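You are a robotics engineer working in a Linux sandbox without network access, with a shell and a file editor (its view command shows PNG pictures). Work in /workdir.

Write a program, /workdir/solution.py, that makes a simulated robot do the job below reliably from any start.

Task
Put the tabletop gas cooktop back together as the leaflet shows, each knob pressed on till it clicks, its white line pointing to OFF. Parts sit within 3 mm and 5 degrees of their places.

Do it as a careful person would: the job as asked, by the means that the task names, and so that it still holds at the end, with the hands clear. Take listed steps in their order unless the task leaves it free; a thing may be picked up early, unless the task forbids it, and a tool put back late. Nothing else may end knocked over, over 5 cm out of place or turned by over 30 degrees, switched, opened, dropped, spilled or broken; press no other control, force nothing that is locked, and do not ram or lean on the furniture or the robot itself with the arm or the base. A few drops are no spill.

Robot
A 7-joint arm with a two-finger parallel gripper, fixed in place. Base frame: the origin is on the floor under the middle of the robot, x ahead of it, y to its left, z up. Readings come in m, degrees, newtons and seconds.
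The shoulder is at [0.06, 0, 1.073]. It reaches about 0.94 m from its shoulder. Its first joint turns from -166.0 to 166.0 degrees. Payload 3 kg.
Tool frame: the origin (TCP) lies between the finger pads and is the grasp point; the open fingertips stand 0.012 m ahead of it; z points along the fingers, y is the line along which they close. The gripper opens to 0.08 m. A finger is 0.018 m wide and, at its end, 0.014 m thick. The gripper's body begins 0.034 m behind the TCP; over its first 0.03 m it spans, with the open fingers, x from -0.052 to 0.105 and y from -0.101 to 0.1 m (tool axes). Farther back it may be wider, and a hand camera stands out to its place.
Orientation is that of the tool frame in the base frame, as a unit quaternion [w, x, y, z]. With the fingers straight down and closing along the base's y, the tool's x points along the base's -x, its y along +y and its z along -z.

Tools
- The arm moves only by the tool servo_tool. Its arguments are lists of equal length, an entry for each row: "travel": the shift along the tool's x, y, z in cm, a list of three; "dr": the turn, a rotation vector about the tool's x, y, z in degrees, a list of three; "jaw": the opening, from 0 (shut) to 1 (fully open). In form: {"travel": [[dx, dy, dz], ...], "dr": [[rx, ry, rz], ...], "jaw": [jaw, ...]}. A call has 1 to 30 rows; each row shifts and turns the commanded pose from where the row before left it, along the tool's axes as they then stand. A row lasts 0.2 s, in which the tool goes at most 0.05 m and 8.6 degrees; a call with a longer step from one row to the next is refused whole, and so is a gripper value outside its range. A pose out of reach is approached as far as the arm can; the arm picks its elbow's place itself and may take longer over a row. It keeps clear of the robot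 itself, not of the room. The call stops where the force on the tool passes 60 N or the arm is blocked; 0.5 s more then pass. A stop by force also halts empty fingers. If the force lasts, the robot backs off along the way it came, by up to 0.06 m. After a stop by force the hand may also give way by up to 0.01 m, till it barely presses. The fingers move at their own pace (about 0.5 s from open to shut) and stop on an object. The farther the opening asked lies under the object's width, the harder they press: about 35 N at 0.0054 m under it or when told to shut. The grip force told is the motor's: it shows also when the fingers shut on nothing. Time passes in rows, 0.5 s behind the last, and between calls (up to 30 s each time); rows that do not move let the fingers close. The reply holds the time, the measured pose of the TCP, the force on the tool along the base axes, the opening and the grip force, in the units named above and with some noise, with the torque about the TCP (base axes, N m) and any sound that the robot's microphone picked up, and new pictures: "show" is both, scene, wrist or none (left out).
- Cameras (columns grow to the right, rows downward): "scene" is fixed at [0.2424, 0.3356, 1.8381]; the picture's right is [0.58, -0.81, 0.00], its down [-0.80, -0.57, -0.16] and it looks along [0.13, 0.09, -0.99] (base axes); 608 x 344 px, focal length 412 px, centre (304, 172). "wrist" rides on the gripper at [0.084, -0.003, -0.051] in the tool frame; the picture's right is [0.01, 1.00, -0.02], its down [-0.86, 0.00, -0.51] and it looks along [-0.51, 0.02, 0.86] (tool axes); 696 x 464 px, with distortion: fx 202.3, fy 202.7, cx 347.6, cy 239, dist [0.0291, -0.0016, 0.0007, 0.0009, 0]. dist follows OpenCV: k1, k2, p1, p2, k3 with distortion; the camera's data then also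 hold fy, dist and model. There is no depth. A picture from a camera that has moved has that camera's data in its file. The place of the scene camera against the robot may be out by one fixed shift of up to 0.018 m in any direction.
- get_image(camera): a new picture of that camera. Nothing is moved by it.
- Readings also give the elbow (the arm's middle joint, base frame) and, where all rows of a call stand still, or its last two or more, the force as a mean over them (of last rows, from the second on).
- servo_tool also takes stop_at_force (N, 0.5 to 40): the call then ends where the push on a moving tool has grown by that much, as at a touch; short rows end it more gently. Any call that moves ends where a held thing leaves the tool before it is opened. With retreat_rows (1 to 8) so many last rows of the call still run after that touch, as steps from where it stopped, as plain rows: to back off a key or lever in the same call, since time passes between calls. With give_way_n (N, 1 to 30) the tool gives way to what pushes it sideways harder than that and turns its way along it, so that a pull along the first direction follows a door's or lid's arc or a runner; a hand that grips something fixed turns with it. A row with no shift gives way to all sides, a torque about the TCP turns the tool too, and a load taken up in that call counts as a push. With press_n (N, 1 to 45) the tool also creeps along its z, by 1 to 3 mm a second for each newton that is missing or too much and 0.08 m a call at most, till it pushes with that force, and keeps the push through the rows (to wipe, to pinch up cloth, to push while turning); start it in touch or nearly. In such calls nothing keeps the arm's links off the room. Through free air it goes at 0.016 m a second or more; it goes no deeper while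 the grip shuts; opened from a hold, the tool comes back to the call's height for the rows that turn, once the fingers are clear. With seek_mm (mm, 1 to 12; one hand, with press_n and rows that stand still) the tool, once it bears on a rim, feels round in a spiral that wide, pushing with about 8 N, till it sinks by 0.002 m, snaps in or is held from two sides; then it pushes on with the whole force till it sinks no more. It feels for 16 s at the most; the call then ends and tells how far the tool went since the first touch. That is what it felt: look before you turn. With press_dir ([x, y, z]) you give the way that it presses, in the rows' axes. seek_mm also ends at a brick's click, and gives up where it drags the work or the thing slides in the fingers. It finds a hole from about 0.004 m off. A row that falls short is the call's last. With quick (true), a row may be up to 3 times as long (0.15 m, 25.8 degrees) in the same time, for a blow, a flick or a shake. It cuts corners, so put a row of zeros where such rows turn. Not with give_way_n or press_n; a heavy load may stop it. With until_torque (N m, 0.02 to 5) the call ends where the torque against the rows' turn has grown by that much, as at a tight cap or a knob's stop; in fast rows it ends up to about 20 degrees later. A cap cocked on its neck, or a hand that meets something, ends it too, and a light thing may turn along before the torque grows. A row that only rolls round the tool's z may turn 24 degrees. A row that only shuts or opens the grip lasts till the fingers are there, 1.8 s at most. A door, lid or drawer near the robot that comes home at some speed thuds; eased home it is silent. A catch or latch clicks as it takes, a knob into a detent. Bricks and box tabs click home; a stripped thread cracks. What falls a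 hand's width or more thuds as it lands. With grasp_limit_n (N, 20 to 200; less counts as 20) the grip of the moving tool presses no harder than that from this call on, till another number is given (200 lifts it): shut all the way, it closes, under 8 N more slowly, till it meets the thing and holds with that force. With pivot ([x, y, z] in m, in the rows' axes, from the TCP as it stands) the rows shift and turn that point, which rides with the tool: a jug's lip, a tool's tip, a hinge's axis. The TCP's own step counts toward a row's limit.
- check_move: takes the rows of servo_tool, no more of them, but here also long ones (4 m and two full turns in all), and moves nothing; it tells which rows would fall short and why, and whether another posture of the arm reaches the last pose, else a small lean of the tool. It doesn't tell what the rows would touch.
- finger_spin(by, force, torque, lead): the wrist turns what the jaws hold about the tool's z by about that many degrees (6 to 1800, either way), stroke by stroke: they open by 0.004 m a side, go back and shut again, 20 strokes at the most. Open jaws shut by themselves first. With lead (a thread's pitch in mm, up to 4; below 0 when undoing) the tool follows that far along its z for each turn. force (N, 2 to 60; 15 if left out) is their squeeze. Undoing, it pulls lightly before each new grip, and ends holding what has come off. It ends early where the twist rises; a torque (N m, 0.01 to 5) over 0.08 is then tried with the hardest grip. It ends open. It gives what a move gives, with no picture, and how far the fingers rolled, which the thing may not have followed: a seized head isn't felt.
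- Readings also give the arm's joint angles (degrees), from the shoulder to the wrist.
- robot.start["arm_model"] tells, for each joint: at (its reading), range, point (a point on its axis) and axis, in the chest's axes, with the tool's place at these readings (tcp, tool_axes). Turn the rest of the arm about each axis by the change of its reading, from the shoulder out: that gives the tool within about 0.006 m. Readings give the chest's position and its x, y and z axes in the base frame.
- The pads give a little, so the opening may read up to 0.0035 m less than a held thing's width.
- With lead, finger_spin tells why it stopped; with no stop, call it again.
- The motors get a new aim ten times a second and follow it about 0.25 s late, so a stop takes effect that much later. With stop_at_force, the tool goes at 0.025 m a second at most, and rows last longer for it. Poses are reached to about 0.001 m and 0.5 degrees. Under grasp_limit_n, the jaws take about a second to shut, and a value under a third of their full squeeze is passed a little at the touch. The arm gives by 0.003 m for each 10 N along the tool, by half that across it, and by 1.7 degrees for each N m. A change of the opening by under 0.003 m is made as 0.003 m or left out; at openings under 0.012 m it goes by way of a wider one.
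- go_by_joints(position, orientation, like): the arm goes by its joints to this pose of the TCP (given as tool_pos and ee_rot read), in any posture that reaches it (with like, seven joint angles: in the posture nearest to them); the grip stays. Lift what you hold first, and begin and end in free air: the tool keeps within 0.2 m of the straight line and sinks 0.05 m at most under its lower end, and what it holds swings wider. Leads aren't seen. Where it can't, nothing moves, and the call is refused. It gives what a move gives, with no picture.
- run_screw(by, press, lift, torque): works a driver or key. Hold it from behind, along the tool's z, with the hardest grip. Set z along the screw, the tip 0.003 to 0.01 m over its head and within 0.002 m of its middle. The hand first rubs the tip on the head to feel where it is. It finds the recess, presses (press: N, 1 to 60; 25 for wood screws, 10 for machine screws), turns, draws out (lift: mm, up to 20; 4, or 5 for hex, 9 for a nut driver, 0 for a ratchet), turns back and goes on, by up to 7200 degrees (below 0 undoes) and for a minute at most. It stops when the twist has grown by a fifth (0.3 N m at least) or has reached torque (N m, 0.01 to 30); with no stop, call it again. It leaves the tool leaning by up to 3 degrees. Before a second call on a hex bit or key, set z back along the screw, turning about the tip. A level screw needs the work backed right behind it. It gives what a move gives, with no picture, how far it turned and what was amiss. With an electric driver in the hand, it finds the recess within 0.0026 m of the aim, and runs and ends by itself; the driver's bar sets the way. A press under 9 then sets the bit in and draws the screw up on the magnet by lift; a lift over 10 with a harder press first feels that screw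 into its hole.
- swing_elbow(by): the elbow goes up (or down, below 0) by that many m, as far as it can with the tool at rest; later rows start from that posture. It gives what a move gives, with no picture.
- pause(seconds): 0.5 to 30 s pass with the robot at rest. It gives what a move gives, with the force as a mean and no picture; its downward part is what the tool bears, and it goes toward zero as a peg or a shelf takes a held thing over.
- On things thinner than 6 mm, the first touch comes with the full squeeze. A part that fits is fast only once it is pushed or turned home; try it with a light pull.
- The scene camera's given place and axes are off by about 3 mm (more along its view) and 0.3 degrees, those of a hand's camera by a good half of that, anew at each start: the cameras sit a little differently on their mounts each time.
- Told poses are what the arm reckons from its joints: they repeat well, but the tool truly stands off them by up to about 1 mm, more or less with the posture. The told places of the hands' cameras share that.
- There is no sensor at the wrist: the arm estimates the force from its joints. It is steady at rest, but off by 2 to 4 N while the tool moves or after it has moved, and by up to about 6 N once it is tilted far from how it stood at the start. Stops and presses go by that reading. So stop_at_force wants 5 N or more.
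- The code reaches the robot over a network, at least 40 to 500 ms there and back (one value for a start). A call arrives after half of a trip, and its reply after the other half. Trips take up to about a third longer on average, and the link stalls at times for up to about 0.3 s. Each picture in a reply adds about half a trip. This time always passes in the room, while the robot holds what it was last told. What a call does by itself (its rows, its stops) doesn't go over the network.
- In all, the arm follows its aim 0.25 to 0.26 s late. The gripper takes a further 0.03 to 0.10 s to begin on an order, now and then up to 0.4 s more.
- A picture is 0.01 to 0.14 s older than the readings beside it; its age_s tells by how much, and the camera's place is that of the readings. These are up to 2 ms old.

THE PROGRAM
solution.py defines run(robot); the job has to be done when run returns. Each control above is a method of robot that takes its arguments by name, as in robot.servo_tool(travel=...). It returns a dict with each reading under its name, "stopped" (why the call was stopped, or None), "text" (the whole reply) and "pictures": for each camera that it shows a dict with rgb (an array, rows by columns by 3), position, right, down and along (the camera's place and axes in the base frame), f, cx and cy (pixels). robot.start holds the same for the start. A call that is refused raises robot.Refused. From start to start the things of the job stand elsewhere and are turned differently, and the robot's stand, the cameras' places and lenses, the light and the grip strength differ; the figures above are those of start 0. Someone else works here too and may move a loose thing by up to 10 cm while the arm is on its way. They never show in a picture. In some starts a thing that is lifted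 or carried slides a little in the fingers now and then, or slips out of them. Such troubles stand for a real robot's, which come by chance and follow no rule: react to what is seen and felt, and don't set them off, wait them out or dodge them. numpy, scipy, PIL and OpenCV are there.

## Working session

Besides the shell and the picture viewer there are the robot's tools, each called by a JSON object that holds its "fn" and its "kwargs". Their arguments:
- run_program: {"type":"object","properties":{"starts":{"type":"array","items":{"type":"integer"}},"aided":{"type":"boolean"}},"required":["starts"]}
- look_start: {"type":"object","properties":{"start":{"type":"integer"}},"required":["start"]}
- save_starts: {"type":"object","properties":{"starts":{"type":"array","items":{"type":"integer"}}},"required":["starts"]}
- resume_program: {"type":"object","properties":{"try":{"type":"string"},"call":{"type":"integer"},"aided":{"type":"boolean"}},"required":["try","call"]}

Start 0 reads:
t: 0.0
tool_pos: [0.0114, 0.3897, 1.0988]
ee_rot: [0.0, 0.0, 1.0, 0.0]
contact_force: [0.0, 0.0, 0.0]
ft_torque: [0.0, 0.0, 0.0]
width: 0.08
finger_force: 0.1
joint angles: [61.4, -33.9, 31.4, 142.5, 18.2, 68.3, 81.4]
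elbow: [-0.0339, -0.0831, 1.3751]
chest position: [0.0, 0.0001, 1.0731]
chest axes: [[1.0, 0.0003, 0.0], [-0.0003, 1.0, 0.0], [0.0, 0.0, 1.0]]
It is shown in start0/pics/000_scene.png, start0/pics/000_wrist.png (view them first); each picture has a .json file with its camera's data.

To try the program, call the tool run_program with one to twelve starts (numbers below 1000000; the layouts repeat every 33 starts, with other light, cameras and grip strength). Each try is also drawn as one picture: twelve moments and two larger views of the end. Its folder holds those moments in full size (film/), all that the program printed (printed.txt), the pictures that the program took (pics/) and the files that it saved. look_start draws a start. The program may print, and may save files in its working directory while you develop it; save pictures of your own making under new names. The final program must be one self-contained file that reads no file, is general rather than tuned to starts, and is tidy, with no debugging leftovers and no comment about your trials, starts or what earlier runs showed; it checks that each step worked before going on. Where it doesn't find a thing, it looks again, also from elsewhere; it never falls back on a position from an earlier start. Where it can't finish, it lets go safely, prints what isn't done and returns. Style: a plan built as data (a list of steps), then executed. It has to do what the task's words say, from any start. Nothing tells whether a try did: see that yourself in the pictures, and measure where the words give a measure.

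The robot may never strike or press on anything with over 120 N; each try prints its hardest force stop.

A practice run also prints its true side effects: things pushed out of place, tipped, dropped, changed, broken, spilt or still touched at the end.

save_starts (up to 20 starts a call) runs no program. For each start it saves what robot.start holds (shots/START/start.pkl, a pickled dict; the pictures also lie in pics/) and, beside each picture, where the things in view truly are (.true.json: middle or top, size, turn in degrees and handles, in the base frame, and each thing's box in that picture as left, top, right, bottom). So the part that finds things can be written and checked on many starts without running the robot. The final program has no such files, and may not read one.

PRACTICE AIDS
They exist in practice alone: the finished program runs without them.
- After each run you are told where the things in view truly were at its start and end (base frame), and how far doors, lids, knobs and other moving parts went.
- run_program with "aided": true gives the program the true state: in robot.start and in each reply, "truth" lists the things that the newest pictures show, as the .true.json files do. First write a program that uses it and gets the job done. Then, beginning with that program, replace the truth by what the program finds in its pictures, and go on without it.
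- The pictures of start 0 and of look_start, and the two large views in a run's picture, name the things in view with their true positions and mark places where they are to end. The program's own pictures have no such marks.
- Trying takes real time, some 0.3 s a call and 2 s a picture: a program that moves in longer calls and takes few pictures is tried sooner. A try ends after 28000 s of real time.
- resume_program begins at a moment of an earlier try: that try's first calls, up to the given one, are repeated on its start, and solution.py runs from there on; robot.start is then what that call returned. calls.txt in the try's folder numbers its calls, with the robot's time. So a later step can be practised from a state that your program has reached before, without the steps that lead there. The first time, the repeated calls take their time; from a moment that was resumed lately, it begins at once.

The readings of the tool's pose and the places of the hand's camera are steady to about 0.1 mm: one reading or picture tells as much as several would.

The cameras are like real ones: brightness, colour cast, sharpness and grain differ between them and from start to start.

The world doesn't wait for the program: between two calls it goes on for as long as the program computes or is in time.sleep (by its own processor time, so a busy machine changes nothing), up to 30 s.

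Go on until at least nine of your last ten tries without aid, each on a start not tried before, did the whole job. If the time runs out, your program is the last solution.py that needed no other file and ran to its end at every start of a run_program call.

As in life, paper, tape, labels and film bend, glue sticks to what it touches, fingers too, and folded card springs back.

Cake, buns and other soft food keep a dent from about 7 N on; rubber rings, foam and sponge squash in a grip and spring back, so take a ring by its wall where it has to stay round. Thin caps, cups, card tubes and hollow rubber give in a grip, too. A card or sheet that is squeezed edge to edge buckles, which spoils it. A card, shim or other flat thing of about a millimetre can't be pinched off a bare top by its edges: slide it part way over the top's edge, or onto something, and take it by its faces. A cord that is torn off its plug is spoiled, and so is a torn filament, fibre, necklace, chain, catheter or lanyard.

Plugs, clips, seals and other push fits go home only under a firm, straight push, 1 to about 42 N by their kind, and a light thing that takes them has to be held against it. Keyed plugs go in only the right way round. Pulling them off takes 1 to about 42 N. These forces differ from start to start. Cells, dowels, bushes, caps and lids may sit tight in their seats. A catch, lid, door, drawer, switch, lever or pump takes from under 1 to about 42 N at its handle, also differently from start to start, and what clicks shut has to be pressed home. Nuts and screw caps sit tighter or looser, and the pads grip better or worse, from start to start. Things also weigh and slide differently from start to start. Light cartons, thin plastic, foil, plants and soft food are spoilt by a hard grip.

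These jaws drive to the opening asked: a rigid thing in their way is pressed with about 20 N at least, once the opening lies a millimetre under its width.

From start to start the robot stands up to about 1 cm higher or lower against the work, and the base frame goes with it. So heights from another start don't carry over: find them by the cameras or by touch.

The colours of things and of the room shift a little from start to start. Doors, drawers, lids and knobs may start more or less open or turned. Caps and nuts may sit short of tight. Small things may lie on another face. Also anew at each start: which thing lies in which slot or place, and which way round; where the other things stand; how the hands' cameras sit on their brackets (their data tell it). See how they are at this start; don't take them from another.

```bash
cd /workdir; ls -laR . | head -50; cat start0/pics/*.json; nproc; python3 -c "import cv2,scipy,numpy;print(cv2.__version__,scipy.__version__,numpy.__version__)"
```

```text
.:
total 16
drwxr-xr-x  4 agent agent 4096 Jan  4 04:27 .
drwxr-xr-x 22 root  root  4096 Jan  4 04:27 ..
drwxr-xr-x  2 agent agent 4096 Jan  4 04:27 pics
drwxr-xr-x  3 agent agent 4096 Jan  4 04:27 start0

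./pics:
total 8
drwxr-xr-x 2 agent agent 4096 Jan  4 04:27 .
drwxr-xr-x 4 agent agent 4096 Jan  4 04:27 ..

./start0:
total 12
drwxr-xr-x 3 agent agent 4096 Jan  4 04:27 .
drwxr-xr-x 4 agent agent 4096 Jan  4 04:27 ..
drwxr-xr-x 2 agent agent 4096 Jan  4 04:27 pics

./start0/pics:
total 828
drwxr-xr-x 2 agent agent   4096 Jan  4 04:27 .
drwxr-xr-x 3 agent agent   4096 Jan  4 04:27 ..
-rw-r--r-- 1 agent agent    197 Jan  1  1970 000_scene.json
-rw-r--r-- 1 agent agent 346587 Jan  1  1970 000_scene.png
-rw-r--r-- 1 agent agent    275 Jan  1  1970 000_wrist.json
-rw-r--r-- 1 agent agent 481381 Jan  1  1970 000_wrist.png
{"position": [0.2424, 0.3356, 1.8381], "right": [0.582, -0.8132, 0.0], "down": [-0.8033, -0.5749, -0.1556], "along": [0.1265, 0.0905, -0.9878], "f": 411.5, "cx": 304.0, "cy": 172.0, "age_s": 0.049}{"position": [-0.073, 0.3863, 1.1497], "right": [-0.014, 0.9997, 0.0199], "down": [0.8588, 0.0018, 0.5125], "along": [0.5123, 0.0243, -0.8585], "f": 202.3, "cx": 347.6, "cy": 239.0, "fy": 202.7, "dist": [0.0291, -0.0016, 0.0007, 0.0009, 0], "model": "radial", "age_s": 0.023}2
4.12.0 1.16.1 2.3.5
```

View /workdir/start0/pics/000_scene.png

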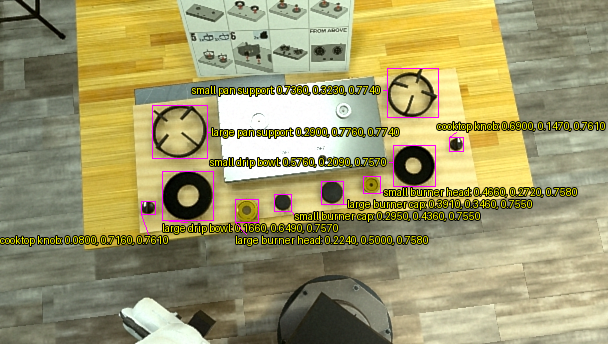

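View /workdir/start0/pics/000_wrist.png

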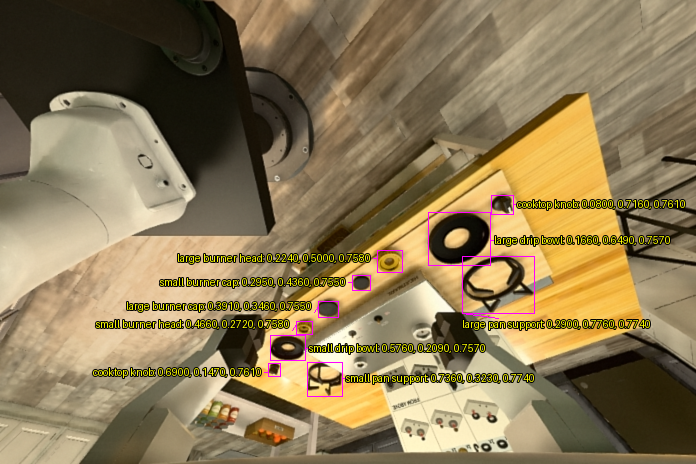

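{"fn": "save_starts", "kwargs": {"starts": [0,1,2,3,4,5,6,7,8,9,10,11]}}

```text
shots/0: start.pkl, pics/000_scene.true.json, pics/000_wrist.true.json
shots/1: start.pkl, pics/000_scene.true.json, pics/000_wrist.true.json
shots/2: start.pkl, pics/000_scene.true.json, pics/000_wrist.true.json
shots/3: start.pkl, pics/000_scene.true.json, pics/000_wrist.true.json
shots/4: start.pkl, pics/000_scene.true.json, pics/000_wrist.true.json
shots/5: start.pkl, pics/000_scene.true.json, pics/000_wrist.true.json
shots/6: start.pkl, pics/000_scene.true.json, pics/000_wrist.true.json
shots/7: start.pkl, pics/000_scene.true.json, pics/000_wrist.true.json
shots/8: start.pkl, pics/000_scene.true.json, pics/000_wrist.true.json
shots/9: start.pkl, pics/000_scene.true.json, pics/000_wrist.true.json
shots/10: start.pkl, pics/000_scene.true.json, pics/000_wrist.true.json
shots/11: start.pkl, pics/000_scene.true.json, pics/000_wrist.true.json
```

{"fn": "look_start", "kwargs": {"start": 1}}

```text
t: 0.0
tool_pos: [0.2339, 0.3497, 1.0731]
ee_rot: [0.0, 0.001, 1.0, 0.002]
contact_force: [0.0, 0.0, 0.0]
ft_torque: [0.0, 0.0, 0.0]
width: 0.08
finger_force: 0.0
joint angles: [62.6, -27.9, 0.8, 146.4, 0.6, 61.3, 63.2]
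elbow: [0.025, -0.0659, 1.3912]
chest position: [-0.0001, -0.0, 1.073]
chest axes: [[1.0, 0.0005, 0.0], [-0.0005, 1.0, 0.0], [0.0, 0.0, 1.0]]
pictures: runs/002_start1/pics/000_scene.png, runs/002_start1/pics/000_wrist.png
```

```bash
cd /workdir; ls shots/0 shots/0/pics; cat shots/0/pics/000_scene.true.json; echo; python3 -c "
import pickle
d=pickle.load(open('shots/0/start.pkl','rb'))
for k,v in d.items():
    if k=='pictures':
        for c,p in v.items(): print(c,{a:(b if a!='rgb' else b.shape) for a,b in p.items()})
    else: print(k,v)
"
python3 -c "
from PIL import Image
ims=[Image.open(f'shots/{i}/pics/000_scene.png') for i in range(12)]
W=Image.new('RGB',(608*3,344*4))
for i,im in enumerate(ims): W.paste(im,(608*(i%3),344*(i//3)))
W.save('pics/all_scene.png')
ims[0].resize((608*3,344*3),Image.LANCZOS).save('pics/s0.png')
"
```

```text
shots/0:
pics
start.pkl

shots/0/pics:
000_scene.json
000_scene.png
000_scene.true.json
000_wrist.json
000_wrist.png
000_wrist.true.json
{"time_s": 0.0, "things": [{"name": "large drip bowl", "centre": [0.166, 0.649, 0.757], "size": [0.128, 0.128, 0.018], "yaw": -48.0, "tilt": 0, "foot_top_z": [0.748, 0.766], "box": [162, 171, 213, 220]}, {"name": "large burner head", "centre": [0.224, 0.5, 0.758], "size": [0.058, 0.058, 0.02], "yaw": 140.0, "tilt": 0, "foot_top_z": [0.748, 0.768], "box": [235, 199, 258, 222]}, {"name": "large burner cap", "centre": [0.391, 0.346, 0.755], "size": [0.058, 0.058, 0.016], "yaw": -57.0, "tilt": 0, "foot_top_z": [0.748, 0.763], "box": [321, 181, 343, 204]}, {"name": "large pan support", "centre": [0.29, 0.776, 0.774], "size": [0.145, 0.145, 0.052], "yaw": -48.0, "tilt": 0, "foot_top_z": [0.748, 0.8], "box": [152, 105, 207, 158]}, {"name": "small drip bowl", "centre": [0.576, 0.209, 0.757], "size": [0.108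, 0.108, 0.018], "yaw": 142.0, "tilt": 0, "foot_top_z": [0.748, 0.766], "box": [393, 145, 435, 186]}, {"name": "small burner head", "centre": [0.466, 0.272, 0.758], "size": [0.044, 0.044, 0.02], "yaw": -95.0, "tilt": 0, "foot_top_z": [0.748, 0.768], "box": [363, 176, 380, 193]}, {"name": "small burner cap", "centre": [0.295, 0.436, 0.755], "size": [0.044, 0.044, 0.016], "yaw": -74.0, "tilt": 0, "foot_top_z": [0.748, 0.763], "box": [274, 194, 291, 211]}, {"name": "small pan support", "centre": [0.736, 0.323, 0.774], "size": [0.125, 0.125, 0.052], "yaw": 61.0, "tilt": 0, "foot_top_z": [0.748, 0.8], "box": [387, 68, 438, 117]}, {"name": "cooktop knob", "centre": [0.08, 0.716, 0.761], "size": [0.035, 0.035, 0.026], "yaw": -54.0, "tilt": 0, "foot_top_z": [0.748, 0.774], "box": [141, 201, 155, 214]}, {"name": "cooktop knob", "centre": [0.69, 0.147, 0.761], "size": [0.035, 0.035, 0.026], "yaw": -48.0, "tilt": 0, "foot_top_z": [0.748, 0.774], "box": [449, 137, 463, 151]}]}
stopped None
text t: 0.0
tool_pos: [0.0114, 0.3897, 1.0988]
ee_rot: [0.0, 0.0, 1.0, 0.0]
contact_force: [0.0, 0.0, 0.0]
ft_torque: [0.0, 0.0, 0.0]
width: 0.08
finger_force: 0.1
joint angles: [61.4, -33.9, 31.4, 142.5, 18.2, 68.3, 81.4]
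elbow: [-0.0339, -0.0831, 1.3751]
chest position: [0.0, 0.0001, 1.0731]
chest axes: [[1.0, 0.0003, 0.0], [-0.0003, 1.0, 0.0], [0.0, 0.0, 1.0]]
t 0.0
tool_pos [0.0114, 0.3897, 1.0988]
ee_rot [0.0, 0.0, 1.0, 0.0]
contact_force [0.0, 0.0, 0.0]
ft_torque [0.0, 0.0, 0.0]
width 0.08
finger_force 0.1
joint angles [61.4, -33.9, 31.4, 142.5, 18.2, 68.3, 81.4]
elbow [-0.0339, -0.0831, 1.3751]
chest position [0.0, 0.0001, 1.0731]
chest axes [[1.0, 0.0003, 0.0], [-0.0003, 1.0, 0.0], [0.0, 0.0, 1.0]]
scene {'position': array([0.2424, 0.3356, 1.8381]), 'right': array([ 0.582 , -0.8132,  0.    ]), 'down': array([-0.8033, -0.5749, -0.1556]), 'along': array([ 0.1265,  0.0905, -0.9878]), 'f': 411.5, 'cx': 304.0, 'cy': 172.0, 'age_s': 0.049, 'rgb': (344, 608, 3)}
wrist {'position': array([-0.073 ,  0.3863,  1.1497]), 'right': array([-0.014 ,  0.9997,  0.0199]), 'down': array([0.8588, 0.0018, 0.5125]), 'along': array([ 0.5123,  0.0243, -0.8585]), 'f': 202.3, 'cx': 347.6, 'cy': 239.0, 'fy': 202.7, 'dist': array([ 0.0291, -0.0016,  0.0007,  0.0009,  0.    ]), 'model': 'radial', 'age_s': 0.023, 'rgb': (464, 696, 3)}
arm_model {'at': [61.39, -33.88, 31.43, 142.48, 18.22, 68.32, 81.38], 'range': [[-164.0, 164.0], [-99.0, 99.0], [-164.0, 164.0], [6.0, 174.0], [-164.0, 164.0], [-33.0, 179.0], [-209.0, 119.0]], 'point': [[0.06, 0.0, 0.0], [0.06, 0.0, 0.0], [-0.0244, -0.1546, 0.2623], [-0.0341, -0.0827, 0.3016], [-0.0017, 0.3026, 0.2328], [-0.0017, 0.3026, 0.2328], [0.0115, 0.3897, 0.1259]], 'axis': [[0.0, 0.0, 1.0], [-0.8779, 0.4789, 0.0], [-0.267, -0.4894, 0.8302], [-0.9564, 0.0286, -0.2907], [0.1396, 0.919, -0.3688], [-0.9887, 0.1501, -0.0001], [0.0002, 0.0006, -1.0]], 'slides': [False, False, False, False, False, False, False], 'tcp': [0.0115, 0.3897, 0.0259], 'tool_axes': [[-1.0, 0.0002, -0.0002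], [0.0002, 1.0, 0.0006], [0.0002, 0.0006, -1.0]]}
```

View /workdir/pics/all_scene.png

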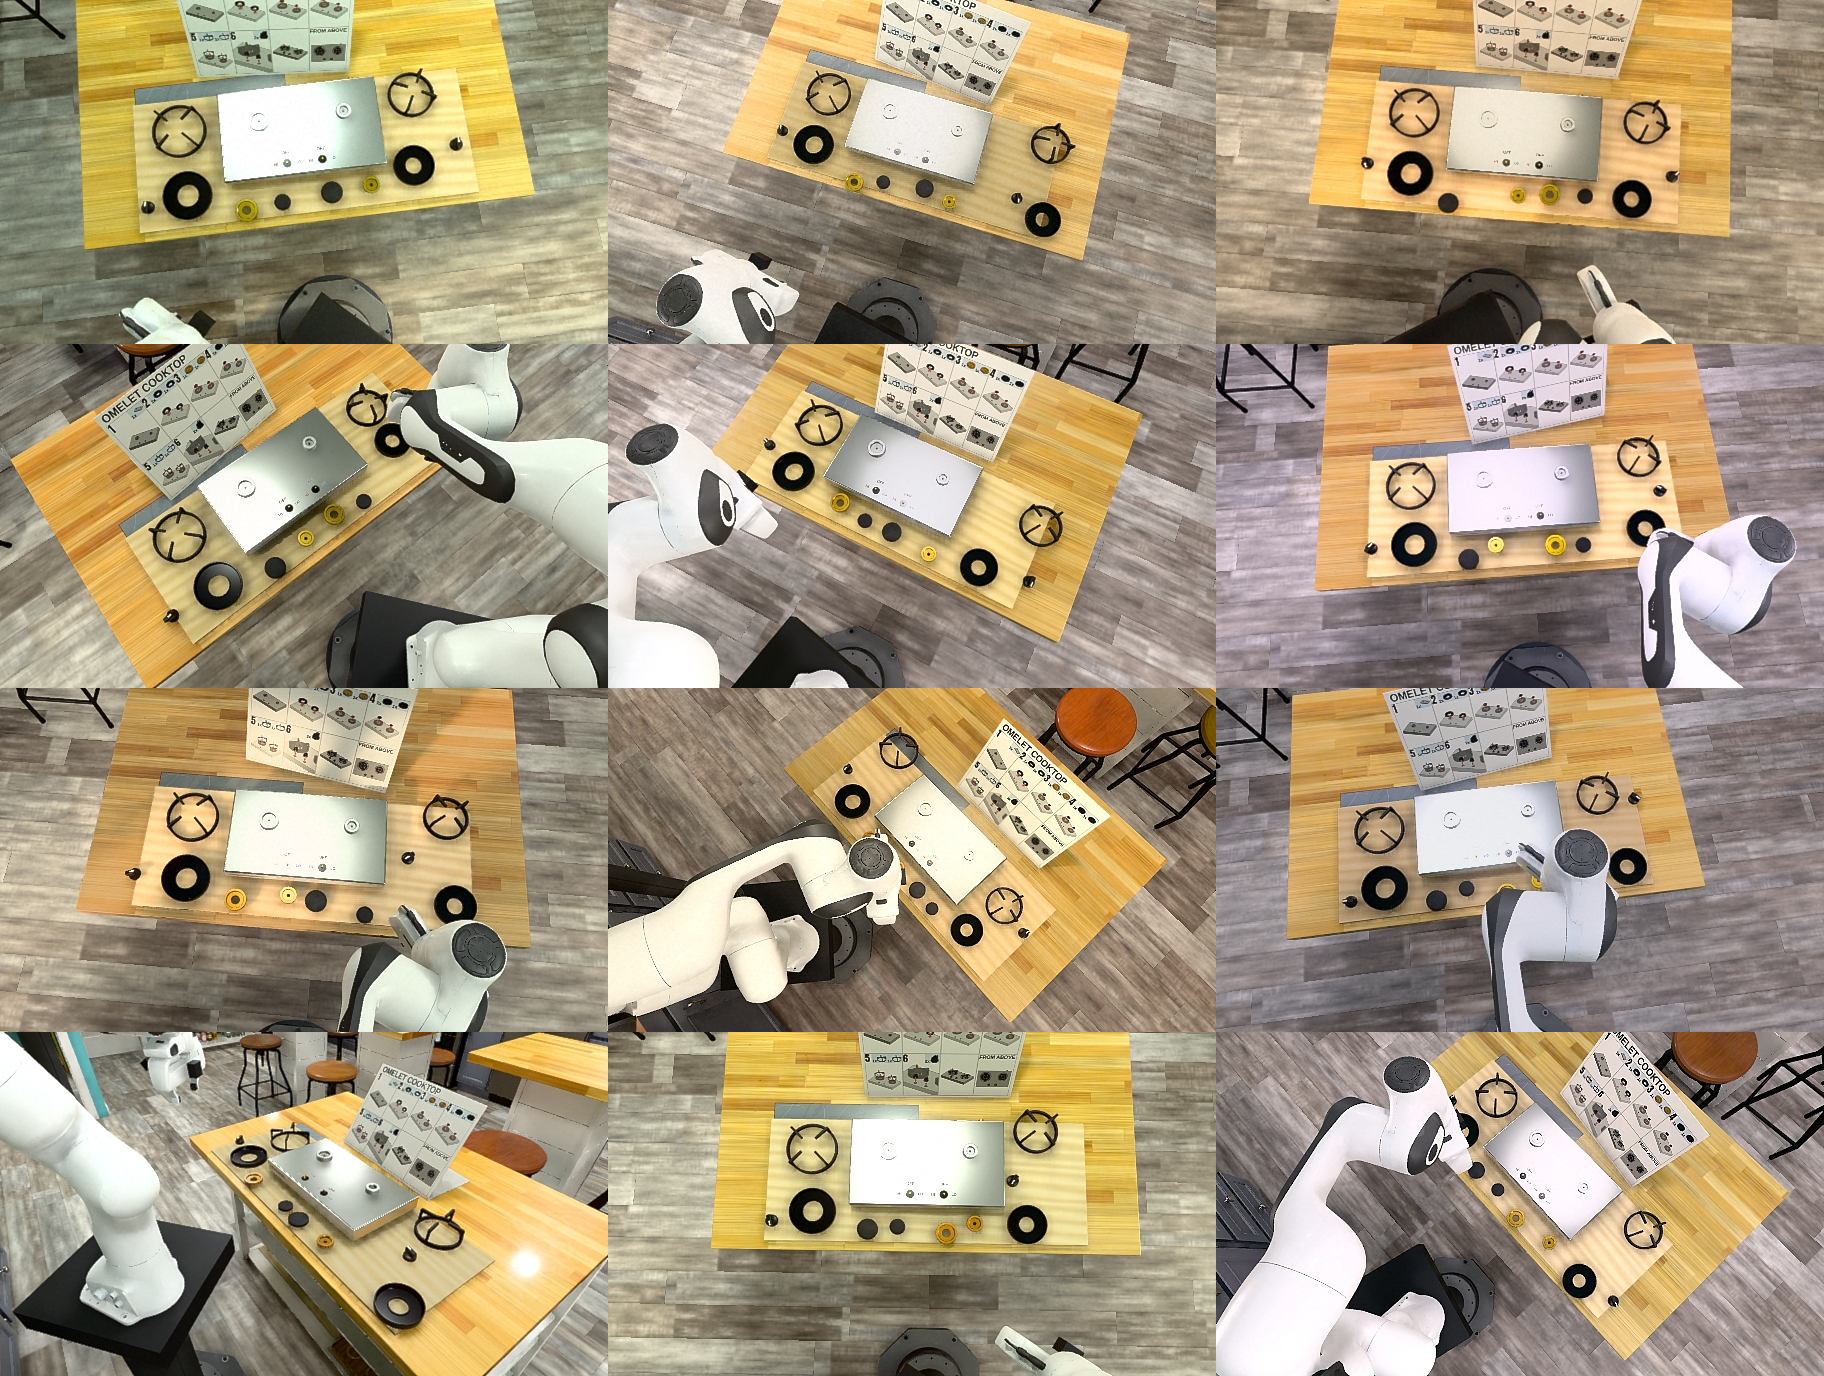

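View /workdir/pics/s0.png

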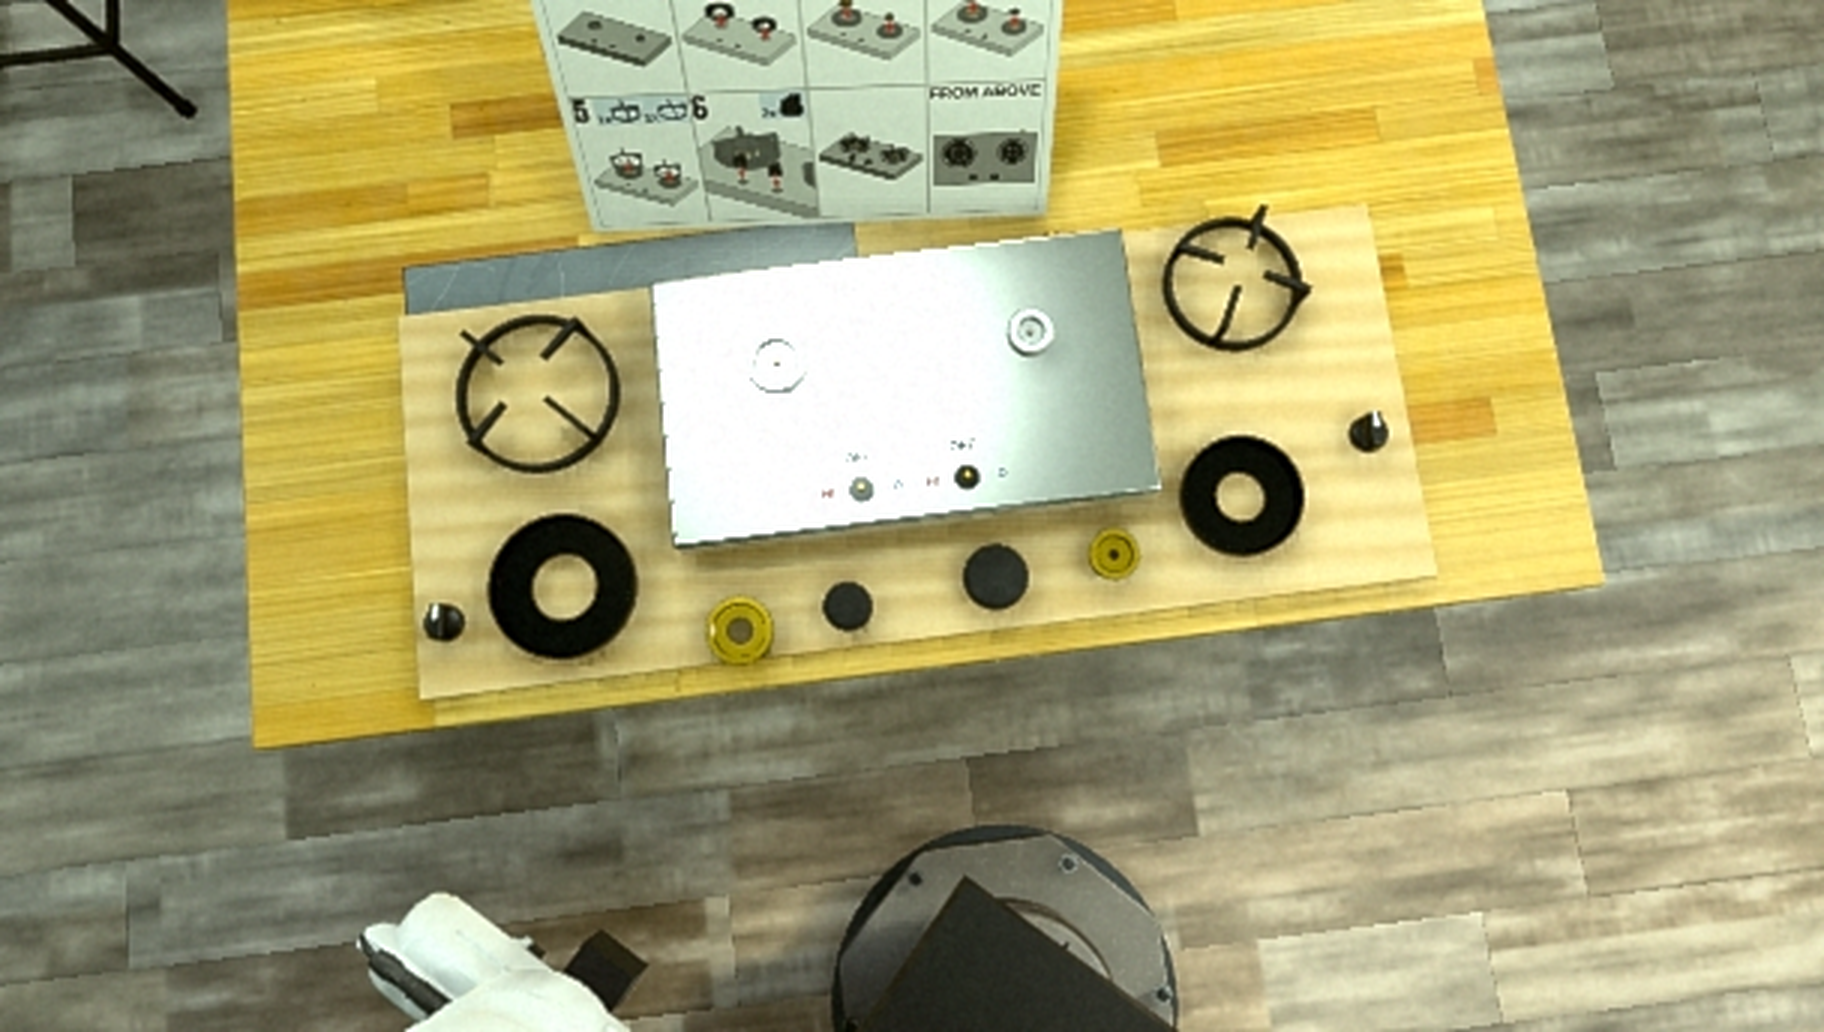

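```bash
cd /workdir; python3 -c "
import json,pickle,numpy as np
for i in range(12):
    d=pickle.load(open(f'shots/{i}/start.pkl','rb'))
    print(i,d['tool_pos'],d['ee_rot'],d['joint angles'],d['pictures']['scene']['position'],d['pictures']['scene']['f'],d['pictures']['scene']['rgb'].shape,d['pictures']['wrist']['rgb'].shape,d['pictures']['wrist']['f'], np.round(d['pictures']['wrist']['position']-d['tool_pos'],4), d['chest position'])
    t=json.load(open(f'shots/{i}/pics/000_scene.true.json'))
    for th in t['things']: print('    ',th['name'],th['centre'],th['size'],th['yaw'],th['tilt'],th['foot_top_z'], {k:v for k,v in th.items() if k not in ('name','centre','size','yaw','tilt','foot_top_z','box')})
" | head -90; ls runs/002_start1/pics
```

```text
0 [0.0114, 0.3897, 1.0988] [0.0, 0.0, 1.0, 0.0] [61.4, -33.9, 31.4, 142.5, 18.2, 68.3, 81.4] [0.2424 0.3356 1.8381] 411.5 (344, 608, 3) (464, 696, 3) 202.3 [-0.0844 -0.0034  0.0509] [0.0, 0.0001, 1.0731]
     large drip bowl [0.166, 0.649, 0.757] [0.128, 0.128, 0.018] -48.0 0 [0.748, 0.766] {}
     large burner head [0.224, 0.5, 0.758] [0.058, 0.058, 0.02] 140.0 0 [0.748, 0.768] {}
     large burner cap [0.391, 0.346, 0.755] [0.058, 0.058, 0.016] -57.0 0 [0.748, 0.763] {}
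     large pan support [0.29, 0.776, 0.774] [0.145, 0.145, 0.052] -48.0 0 [0.748, 0.8] {}
     small drip bowl [0.576, 0.209, 0.757] [0.108, 0.108, 0.018] 142.0 0 [0.748, 0.766] {}
     small burner head [0.466, 0.272, 0.758] [0.044, 0.044, 0.02] -95.0 0 [0.748, 0.768] {}
     small burner cap [0.295, 0.436, 0.755] [0.044, 0.044, 0.016] -74.0 0 [0.748, 0.763] {}
     small pan support [0.736, 0.323, 0.774] [0.125, 0.125, 0.052] 61.0 0 [0.748, 0.8] {}
     cooktop knob [0.08, 0.716, 0.761] [0.035, 0.035, 0.026] -54.0 0 [0.748, 0.774] {}
     cooktop knob [0.69, 0.147, 0.761] [0.035, 0.035, 0.026] -48.0 0 [0.748, 0.774] {}
1 [0.2339, 0.3497, 1.0731] [0.0, 0.001, 1.0, 0.002] [62.6, -27.9, 0.8, 146.4, 0.6, 61.3, 63.2] [0.463  0.0917 1.8842] 355.5 (344, 608, 3) (464, 696, 3) 221.6 [-0.0843  0.0052  0.0535] [-0.0001, -0.0, 1.073]
     large drip bowl [0.574, 0.509, 0.76] [0.128, 0.128, 0.018] -80.0 0 [0.751, 0.769] {}
     large burner head [0.523, 0.333, 0.761] [0.058, 0.058, 0.02] -12.0 0 [0.751, 0.771] {}
     large burner cap [0.605, 0.126, 0.758] [0.058, 0.058, 0.016] -26.0 0 [0.751, 0.766] {}
     large pan support [0.747, 0.549, 0.777] [0.145, 0.145, 0.052] -80.0 0 [0.751, 0.803] {}
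     small drip bowl [0.682, -0.246, 0.76] [0.108, 0.108, 0.018] -70.0 0 [0.751, 0.769] {}
     small burner head [0.602, 0.038, 0.761] [0.044, 0.044, 0.02] 104.0 0 [0.751, 0.771] {}
     small burner cap [0.565, 0.252, 0.758] [0.044, 0.044, 0.016] -114.0 0 [0.751, 0.766] {}
     small pan support [0.916, -0.176, 0.777] [0.125, 0.125, 0.052] -124.0 0 [0.75, 0.803] {}
     cooktop knob [0.569, 0.624, 0.764] [0.035, 0.035, 0.026] -72.0 0 [0.751, 0.777] {}
     cooktop knob [0.708, -0.149, 0.764] [0.035, 0.035, 0.026] 111.0 0 [0.751, 0.777] {}
2 [0.3909, 0.1257, 1.0835] [0.0, 0.001, 1.0, 0.0] [24.3, -35.7, -3.2, 150.6, -2.1, 65.0, 22.7] [0.325  0.3539 1.8552] 389.4 (344, 608, 3) (464, 696, 3) 282.1 [-0.0886  0.0048  0.0522] [0.0002, -0.0001, 1.0731]
     large drip bowl [0.104, 0.612, 0.755] [0.128, 0.128, 0.018] -31.0 0 [0.746, 0.764] {}
     large burner head [0.431, 0.384, 0.756] [0.058, 0.058, 0.02] 21.0 0 [0.746, 0.766] {}
     large burner cap [0.165, 0.488, 0.753] [0.058, 0.058, 0.016] -133.0 0 [0.746, 0.761] {}
     large pan support [0.186, 0.769, 0.772] [0.145, 0.145, 0.052] -31.0 0 [0.746, 0.798] {}
     small drip bowl [0.634, 0.272, 0.755] [0.108, 0.108, 0.018] 128.0 0 [0.746, 0.764] {}
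     small burner head [0.35, 0.42, 0.756] [0.044, 0.044, 0.02] 54.0 0 [0.746, 0.766] {}
     small burner cap [0.519, 0.336, 0.753] [0.044, 0.044, 0.016] -89.0 0 [0.746, 0.761] {}
     small pan support [0.774, 0.449, 0.772] [0.125, 0.125, 0.052] -7.0 0 [0.746, 0.798] {}
     cooktop knob [0.005, 0.693, 0.759] [0.035, 0.035, 0.026] 174.0 0 [0.746, 0.772] {}
     cooktop knob [0.769, 0.277, 0.759] [0.035, 0.035, 0.026] -73.0 0 [0.746, 0.772] {}
3 [0.4858, 0.1803, 1.0363] [0.0, 0.0, 1.0, 0.0] [21.7, -12.2, 1.2, 137.7, 0.3, 54.5, 22.7] [-0.0087  0.3537  1.8003] 393.8 (344, 608, 3) (464, 696, 3) 210.8 [-0.0871 -0.0055  0.0505] [0.0, 0.0001, 1.0729]
     large drip bowl [0.089, 0.601, 0.751] [0.128, 0.128, 0.018] -40.0 0 [0.742, 0.76] {}
     large burner head [0.348, 0.341, 0.752] [0.058, 0.058, 0.02] -52.0 0 [0.742, 0.762] {}
     large burner cap [0.168, 0.465, 0.75] [0.058, 0.058, 0.016] -36.0 0 [0.742, 0.758] {}
     large pan support [0.195, 0.743, 0.768] [0.145, 0.145, 0.052] -40.0 0 [0.742, 0.794] {}
     small drip bowl [0.616, 0.217, 0.751] [0.108, 0.108, 0.018] -142.0 0 [0.742, 0.76] {}
     small burner head [0.264, 0.403, 0.752] [0.044, 0.044, 0.02] 36.0 0 [0.742, 0.762] {}
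     small burner cap [0.406, 0.267, 0.75] [0.044, 0.044, 0.016] 58.0 0 [0.742, 0.758] {}
     small pan support [0.71, 0.311, 0.768] [0.125, 0.125, 0.052] 166.0 0 [0.742, 0.794] {}
     cooktop knob [-0.014, 0.697, 0.754] [0.035, 0.035, 0.026] -130.0 26 [0.734, 0.773] {}
     cooktop knob [0.705, 0.157, 0.755] [0.035, 0.035, 0.026] -132.0 0 [0.742, 0.768] {}
     tabletop gas cooktop [0.42, 0.505, 0.775] [0.42, 0.248, 0.066] -40.0 0 [0.742, 0.808] {}
     cooktop board [0.39, 0.47, 0.738] [0.9, 0.35, 0.008] -40.0 0 [0.734, 0.742] {}
4 [0.3261, 0.3341, 1.1115] [0.002, -0.001, 1.0, 0.001] [56.2, -22.9, -4.2, 136.4, -1.9, 66.3, 53.0] [ 0.3425 -0.0812  1.8371] 374.2 (344, 608, 3) (464, 696, 3) 229.4 [-0.082  -0.0051  0.0479] [-0.0001, -0.0001, 1.0731]
     large drip bowl [0.494, 0.497, 0.766] [0.128, 0.128, 0.018] -79.0 0 [0.757, 0.775] {}
     large burner head [0.502, 0.313, 0.767] [0.058, 0.058, 0.02] 23.0 0 [0.757, 0.777] {}
     large burner cap [0.526, 0.134, 0.764] [0.058, 0.058, 0.016] -153.0 0 [0.757, 0.772] {}
     large pan support [0.666, 0.54, 0.783] [0.145, 0.145, 0.052] -79.0 0 [0.757, 0.809] {}
     small drip bowl [0.595, -0.129, 0.766] [0.108, 0.108, 0.018] 58.0 0 [0.757, 0.775] {}
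     small burner head [0.538, 0.008, 0.767] [0.044, 0.044, 0.02] 150.0 0 [0.757, 0.777] {}
     small burner cap [0.505, 0.219, 0.764] [0.044, 0.044, 0.016] 60.0 0 [0.757, 0.772] {}
     small pan support [0.809, -0.205, 0.783] [0.125, 0.125, 0.052] -158.0 0 [0.757, 0.809] {}
     cooktop knob [0.516, 0.621, 0.77] [0.035, 0.035, 0.026] -11.0 0 [0.757, 0.783] {}
     cooktop knob [0.65, -0.267, 0.766] [0.035, 0.035, 0.026] 101.0 16 [0.749, 0.783] {}
5 [0.5437, -0.0366, 1.0202] [0.0, 0.001, 1.0, 0.0] [8.3, -7.3, -12.5, 134.8, -2.0, 52.3, -2.8] [0.2914 0.2216 1.8291] 384.1 (344, 608, 3) (464, 696, 3) 215.5 [-0.0872 -0.0051  0.051 ] [-0.0001, 0.0, 1.0731]
     large drip bowl [0.329, 0.585, 0.754] [0.128, 0.128, 0.018] -59.0 0 [0.745, 0.763] {}
     large burner head [0.506, 0.227, 0.755] [0.058, 0.058, 0.02] -58.0 0 [0.745, 0.765] {}
     large burner cap [0.361, 0.427, 0.753] [0.058, 0.058, 0.016] 162.0 0 [0.745, 0.761] {}
     large pan support [0.475, 0.685, 0.771] [0.145, 0.145, 0.052] -59.0 0 [0.745, 0.797] {}
     small drip bowl [0.667, 0.018, 0.754] [0.108, 0.108, 0.018] 124.0 0 [0.745, 0.763] {}
     small burner head [0.431, 0.377, 0.755] [0.044, 0.044, 0.02] -4.0 0 [0.745, 0.765] {}
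     small burner cap [0.543, 0.157, 0.753] [0.044, 0.044, 0.016] 99.0 0 [0.745, 0.761] {}
     small pan support [0.861, 0.121, 0.771] [0.125, 0.125, 0.052] 38.0 0 [0.745, 0.797] {}
     cooktop knob [0.263, 0.689, 0.758] [0.035, 0.035, 0.026] -99.0 0 [0.745, 0.771] {}
     cooktop knob [0.791, 0.024, 0.758] [0.035, 0.035, 0.026] -1.0 0 [0.745, 0.771] {}
6 [0.4323, 0.2202, 1.0328] [0.0, -0.001, 1.0, 0.0] [29.2, -17.2, 1.4, 143.2, 0.5, 54.0, 30.1] [0.2282 0.2888 1.8514] 423.7 (344, 608, 3) (464, 696, 3) 234.3 [-0.084   0.0016  0.0488] [0.0002, -0.0, 1.0729]
     large drip bowl [0.092, 0.695, 0.753] [0.128, 0.128, 0.018] -35.0 0 [0.744, 0.762] {}
     large burner head [0.179, 0.575, 0.754] [0.058, 0.058, 0.02] -66.0 0 [0.744, 0.764] {}
     large burner cap [0.359, 0.466, 0.752] [0.058, 0.058, 0.016] -88.0 0 [0.744, 0.76] {}
     large pan support [0.185, 0.846, 0.77] [0.145, 0.145, 0.052] -35.0 0 [0.744, 0.796] {}
     small drip bowl [0.668, 0.271, 0.753] [0.108, 0.108, 0.018] 86.0 0 [0.744, 0.762] {}
     small burner head [0.304, 0.515, 0.754] [0.044, 0.044, 0.02] 81.0 0 [0.744, 0.764] {}
     small burner cap [0.451, 0.371, 0.752] [0.044, 0.044, 0.016] -24.0 0 [0.744, 0.76] {}
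     small pan support [0.794, 0.486, 0.77] [0.125, 0.125, 0.052] 47.0 0 [0.744, 0.796] {}
     cooktop knob [-0.025, 0.779, 0.755] [0.035, 0.035, 0.026] -115.0 22 [0.735, 0.775] {}
     cooktop knob [0.637, 0.442, 0.757] [0.035, 0.035, 0.026] 93.0 0 [0.744, 0.77] {}
7 [0.3908, 0.1253, 1.098] [0.0, -0.001, 1.0, 0.0] [20.3, -36.3, 0.4, 148.9, 0.2, 67.3, 20.5] [0.4429 0.0166 1.9038] 333.1 (344, 608, 3) (464, 696, 3) 225.3 [-0.0875  0.001   0.048 ] [-0.0001, -0.0002, 1.073]
     large drip bowl [0.274, 0.483, 0.759] [0.128, 0.128, 0.018] -53.0 0 [0.75, 0.768] {}
     large burner head [0.329, 0.332, 0.76] [0.058, 0.058, 0.02] -21.0 0 [0.75, 0.77] {}
     large burner cap [0.477, 0.139, 0.758] [0.058, 0.058, 0.016] 57.0 0 [0.75, 0.766] {}
     large pan support [0.459, 0.67, 0.776] [0.145, 0.145, 0.052] -55.0 0 [0.75, 0.802] {}
     small drip bowl [0.629, -0.009, 0.759] [0.108, 0.108, 0.018] 142.0 0 [0.75, 0.768] {}
     small burner head [0.418, 0.222, 0.76] [0.044, 0.044, 0.02] 76.0 0 [0.75, 0.77] {}
     small burner cap [0.52, 0.071, 0.758] [0.044, 0.044, 0.016] -80.0 0 [0.75, 0.766] {}
     small pan support [0.767, 0.06, 0.776] [0.125, 0.125, 0.052] 158.0 0 [0.75, 0.802] {}
     cooktop knob [0.263, 0.612, 0.763] [0.035, 0.035, 0.026] 138.0 0 [0.75, 0.776] {}
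     cooktop knob [0.818, -0.037, 0.763] [0.035, 0.035, 0.026] -65.0 0 [0.75, 0.776] {}
000_scene.json
000_scene.png
000_wrist.json
000_wrist.png
```

View /workdir/runs/002_start1/pics/000_scene.png

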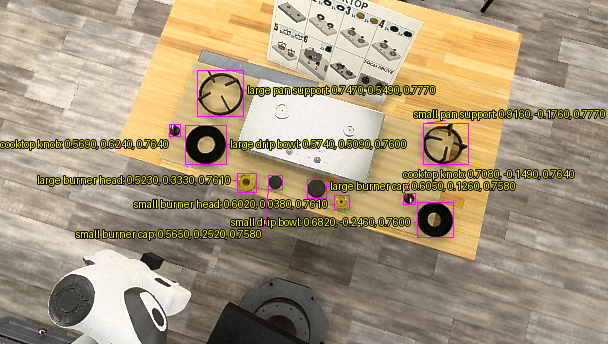

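```bash
mkdir -p /workdir/dev; cd /workdir; cat > dev/base.py <<'EOF'
import numpy as np, cv2, pickle, os
from scipy.spatial.transform import Rotation as Rot

def q2R(q): return Rot.from_quat([q[1],q[2],q[3],q[0]]).as_matrix()
def R2q(R):
    x,y,z,w=Rot.from_matrix(R).as_quat(); return [float(w),float(x),float(y),float(z)]
def Rz(a): return Rot.from_euler('z',a,degrees=True).as_matrix()
def down(heading,pitch=0.0):
    """fingers down; the camera sits behind (-heading); pitch>0 tips the fingers toward heading"""
    return Rz(heading)@Rot.from_euler('y',-pitch,degrees=True).as_matrix()@np.diag([-1.,1,-1])
CAM=np.array([0.085,0,-0.051])
class Arm:
    def __init__(s,robot):
        s.r=robot; s.last=robot.start; s.jaw=1.0; s.n=0
    @property
    def p(s): return np.array(s.last['tool_pos'])
    @property
    def R(s): return q2R(s.last['ee_rot'])
    def rows(s,p,R,step=0.04,turn=7.0):
        p0,R0=s.p,s.R
        rv=Rot.from_matrix(R0.T@R).as_rotvec()
        n=max(1,int(np.ceil(max(np.linalg.norm(p-p0)/step,np.degrees(np.linalg.norm(rv))/turn))))
        tr=[];dr=[]
        for i in range(n):
            Ri=R0@Rot.from_rotvec(rv*i/n).as_matrix()
            tr.append((Ri.T@(p-p0)/n*100).tolist()); dr.append(np.degrees(rv/n).tolist())
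        return tr,dr
    def move(s,p,R=None,step=0.04,**kw):
        R=s.R if R is None else R
        tr,dr=s.rows(np.array(p,float),R,step)
        for i in range(0,len(tr),30):
            s.last=s.r.servo_tool(travel=tr[i:i+30],dr=dr[i:i+30],jaw=[s.jaw]*len(tr[i:i+30]),**kw)
        return s.last
    def grip(s,j,**kw):
        s.jaw=j
        s.last=s.r.servo_tool(travel=[[0,0,0]],dr=[[0,0,0]],jaw=[j],**kw); return s.last
    def look(s,name,cam='wrist'):
        r=s.r.get_image(camera=cam)
        pickle.dump(r,open(f'{name}.pkl','wb'))
        return r
    def view(s,target,heading,elev,dist):
        """put the camera dist from target, looking along heading, elev deg below level"""
        R=down(heading,59.3-elev)
        al=R@np.array([-0.51,0,0.86])
        c=np.array(target)-al*dist
        return s.move(c-R@CAM,R)
EOF
cat > dev/e1.py <<'EOF'
def run(robot):
    print(os.getcwd())
    a=Arm(robot)
    T={}
    for t in robot.start['truth'] if isinstance(robot.start['truth'],list) else robot.start['truth']['things']: T.setdefault(t['name'],[]).append(t)
    print(robot.start['truth'])
    c=np.array(T['tabletop gas cooktop'][0]['centre']); yaw=T['tabletop gas cooktop'][0]['yaw']
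    Rc=Rz(yaw); H=yaw+90
    def W(x,y,z): return c+Rc@np.array([x,y,z])
    a.move([0.3,0.35,1.1],down(H)); print(a.last['text'])
    r=a.look('v0'); print(r['text'], r.keys()); print(r['truth'])
    a.view(W(0,0.27,0.16),H,20,0.28); a.look('v1'); print(a.last['text'])
    a.view(W(-0.08,0.26,0.12),H,25,0.2); a.look('v2'); print(a.last['text'])
    a.view(W(0.08,0.26,0.12),H,25,0.2); a.look('v3'); print(a.last['text'])
    a.view(W(0,0,0.02),H,80,0.25); a.look('v4'); print(a.last['text'])
    a.view(W(-0.11,0.03,0.02),H,60,0.14); a.look('v5')
    a.view(W(0.11,0.03,0.02),H,60,0.14); a.look('v6')
    a.view(W(0.0,-0.08,0.02),H,60,0.14); a.look('v7')
    a.view(W(0.0,-0.08,0.02),H,90,0.12); a.look('v8')
    i=9
    for n,l in T.items():
        if 'cooktop board' in n or 'tabletop' in n: continue
        for t in l:
            p=np.array(t['centre'])
            a.move(a.p+[0,0,0.08])
            a.move([p[0],p[1],0.95],down(H))
            a.view(p,H,70,0.16 if 'support' in n else 0.135); a.look(f'v{i}'); print(i,n,a.last['tool_pos'],a.last['stopped']); i+=1
    a.move(a.p+[0,0,0.1])
EOF
cat dev/base.py dev/e1.py > solution.py
```

```text
(no output)
```

{"fn": "run_program", "kwargs": {"starts": [3], "aided": true}}

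```text
start 3: the program ran to its end; ended at 87 s after 59 calls; force stops 0; side effects: none; picture: runs/003_start3/film.png
truly, at the start (base frame, m): large drip bowl middle [0.089, 0.601, 0.751], turned -40.0 degrees; large burner head middle [0.348, 0.341, 0.752], turned -52.0 degrees; large burner cap middle [0.168, 0.465, 0.75], turned -36.0 degrees; large pan support middle [0.195, 0.743, 0.768], turned -40.0 degrees; small drip bowl middle [0.616, 0.217, 0.751], turned -142.0 degrees; small burner head middle [0.264, 0.403, 0.752], turned 36.0 degrees; small burner cap middle [0.406, 0.267, 0.75], turned 58.0 degrees; small pan support middle [0.71, 0.311, 0.768], turned 166.0 degrees; cooktop knob middle [-0.014, 0.697, 0.754], turned -130.0 degrees; cooktop knob middle [0.705, 0.157, 0.755], turned -132.0 degrees; tabletop gas cooktop middle [0.42, 0.505, 0.775], turned -40.0 degrees; cooktop board middle [0.39, 0.47, 0.738], turned -40.0 degrees
truly, at the end (base frame, m): large drip bowl middle [0.089, 0.601, 0.751], turned -40.0 degrees; large burner head middle [0.348, 0.341, 0.752], turned -52.0 degrees; large burner cap middle [0.168, 0.465, 0.75], turned -36.0 degrees; large pan support middle [0.195, 0.743, 0.768], turned -40.0 degrees; small drip bowl middle [0.616, 0.217, 0.751], turned -142.0 degrees; small burner head middle [0.264, 0.403, 0.752], turned 36.0 degrees; small burner cap middle [0.406, 0.267, 0.75], turned 58.0 degrees; small pan support middle [0.71, 0.311, 0.768], turned 166.0 degrees; cooktop knob middle [-0.014, 0.697, 0.754], turned -130.0 degrees; cooktop knob middle [0.705, 0.157, 0.755], turned -132.0 degrees
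768]}, {'name': 'tabletop gas cooktop', 'centre': [0.42, 0.505, 0.775], 'size': [0.42, 0.248, 0.066], 'yaw': -40.0, 'tilt': 0, 'foot_top_z': [0.742, 0.808]}, {'name': 'cooktop board', 'centre': [0.39, 0.47, 0.738], 'size': [0.9, 0.35, 0.008], 'yaw': -40.0, 'tilt': 0, 'foot_top_z': [0.734, 0.742]}]
t: 4.8
tool_pos: [0.4883, 0.585, 1.0455]
ee_rot: [0.304, -0.398, 0.854, 0.14]
contact_force: [-2.3, 0.7, 1.3]
ft_torque: [-0.15, -0.13, -0.08]
width: 0.0801
finger_force: 0.0
joint angles: [43.1, 20.1, 9.7, 110.9, -22.5, 10.9, 21.7]
elbow: [0.1851, 0.136, 1.3421]
joints allow a turn about the tool's z of: [160.0, -260.0]
chest position: [-0.0001, 0.0001, 1.0729]
chest axes: [[1.0, 0.0, 0.0], [0.0, 1.0, 0.0], [0.0, 0.0, 1.0]]
t: 7.3
tool_pos: [0.474, 0.6927, 0.9858]
ee_rot: [0.268, -0.404, 0.866, 0.124]
contact_force: [-0.6, 1.7, 0.1]
ft_torque: [-0.23, -0.1, 0.02]
width: 0.0801
finger_force: 0.1
joint angles: [52.8, 38.7, 7.2, 87.1, -24.1, 21.7, 27.0]
elbow: [0.2099, 0.215, 1.2679]
joints allow a turn about the tool's z of: [140.0, -250.0]
chest position: [0.0, 0.0001, 1.0729]
chest axes: [[1.0, 0.0, 0.0], [0.0, 1.0, 0.0], [0.0, 0.0, 1.0]]
t: 9.3
tool_pos: [0.596, 0.5888, 0.9848]
ee_rot: [0.268, -0.404, 0.865, 0.125]
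contact_force: [-3.0, 1.0, 0.8]
ft_torque: [-0.22, -0.18, -0.07]
width: 0.0801
finger_force: 0.2
joint angles: [34.0, 37.6, 15.3, 91.2, -17.6, 18.5, 8.4]
elbow: [0.2599, 0.161, 1.275]
joints allow a turn about the tool's z of: [150.0, -240.0]
chest position: [0.0, 0.0001, 1.0729]
chest axes: [[1.0, -0.0001, 0.0], [0.0001, 1.0, 0.0], [0.0, 0.0, 1.0]]
t: 12.6
tool_pos: [0.4317, 0.5195, 0.9619]
ee_rot: [-0.165, -0.415, 0.892, -0.073]
contact_force: [-0.7, -1.3, 2.3]
ft_torque: [0.32, -0.08, 0.05]
width: 0.0801
finger_force: 0.0
joint angles: [39.1, 36.7, 19.7, 81.2, -8.7, 84.7, 9.8]
elbow: [0.2369, 0.1798, 1.2801]
joints allow a turn about the tool's z of: [120.0, -240.0]
chest position: [0.0, 0.0001, 1.0729]
chest axes: [[1.0, 0.0, 0.0], [0.0, 1.0, 0.0], [0.0, 0.0, 1.0]]
9 large drip bowl [0.1066, 0.6236, 0.8112] None
10 large burner head [0.3657, 0.3623, 0.8128] None
11 large burner cap [0.1855, 0.487, 0.81] None
12 large pan support [0.2078, 0.7587, 0.8523] None
13 small drip bowl [0.6341, 0.2369, 0.8118] None
14 small burner head [0.2824, 0.4252, 0.8126] None
15 small burner cap [0.4244, 0.2889, 0.8109] None
16 small pan support [0.7216, 0.3257, 0.8524] None
17 cooktop knob [0.0037, 0.7191, 0.8157] None
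18 cooktop knob [0.7225, 0.1774, 0.8156] None
```

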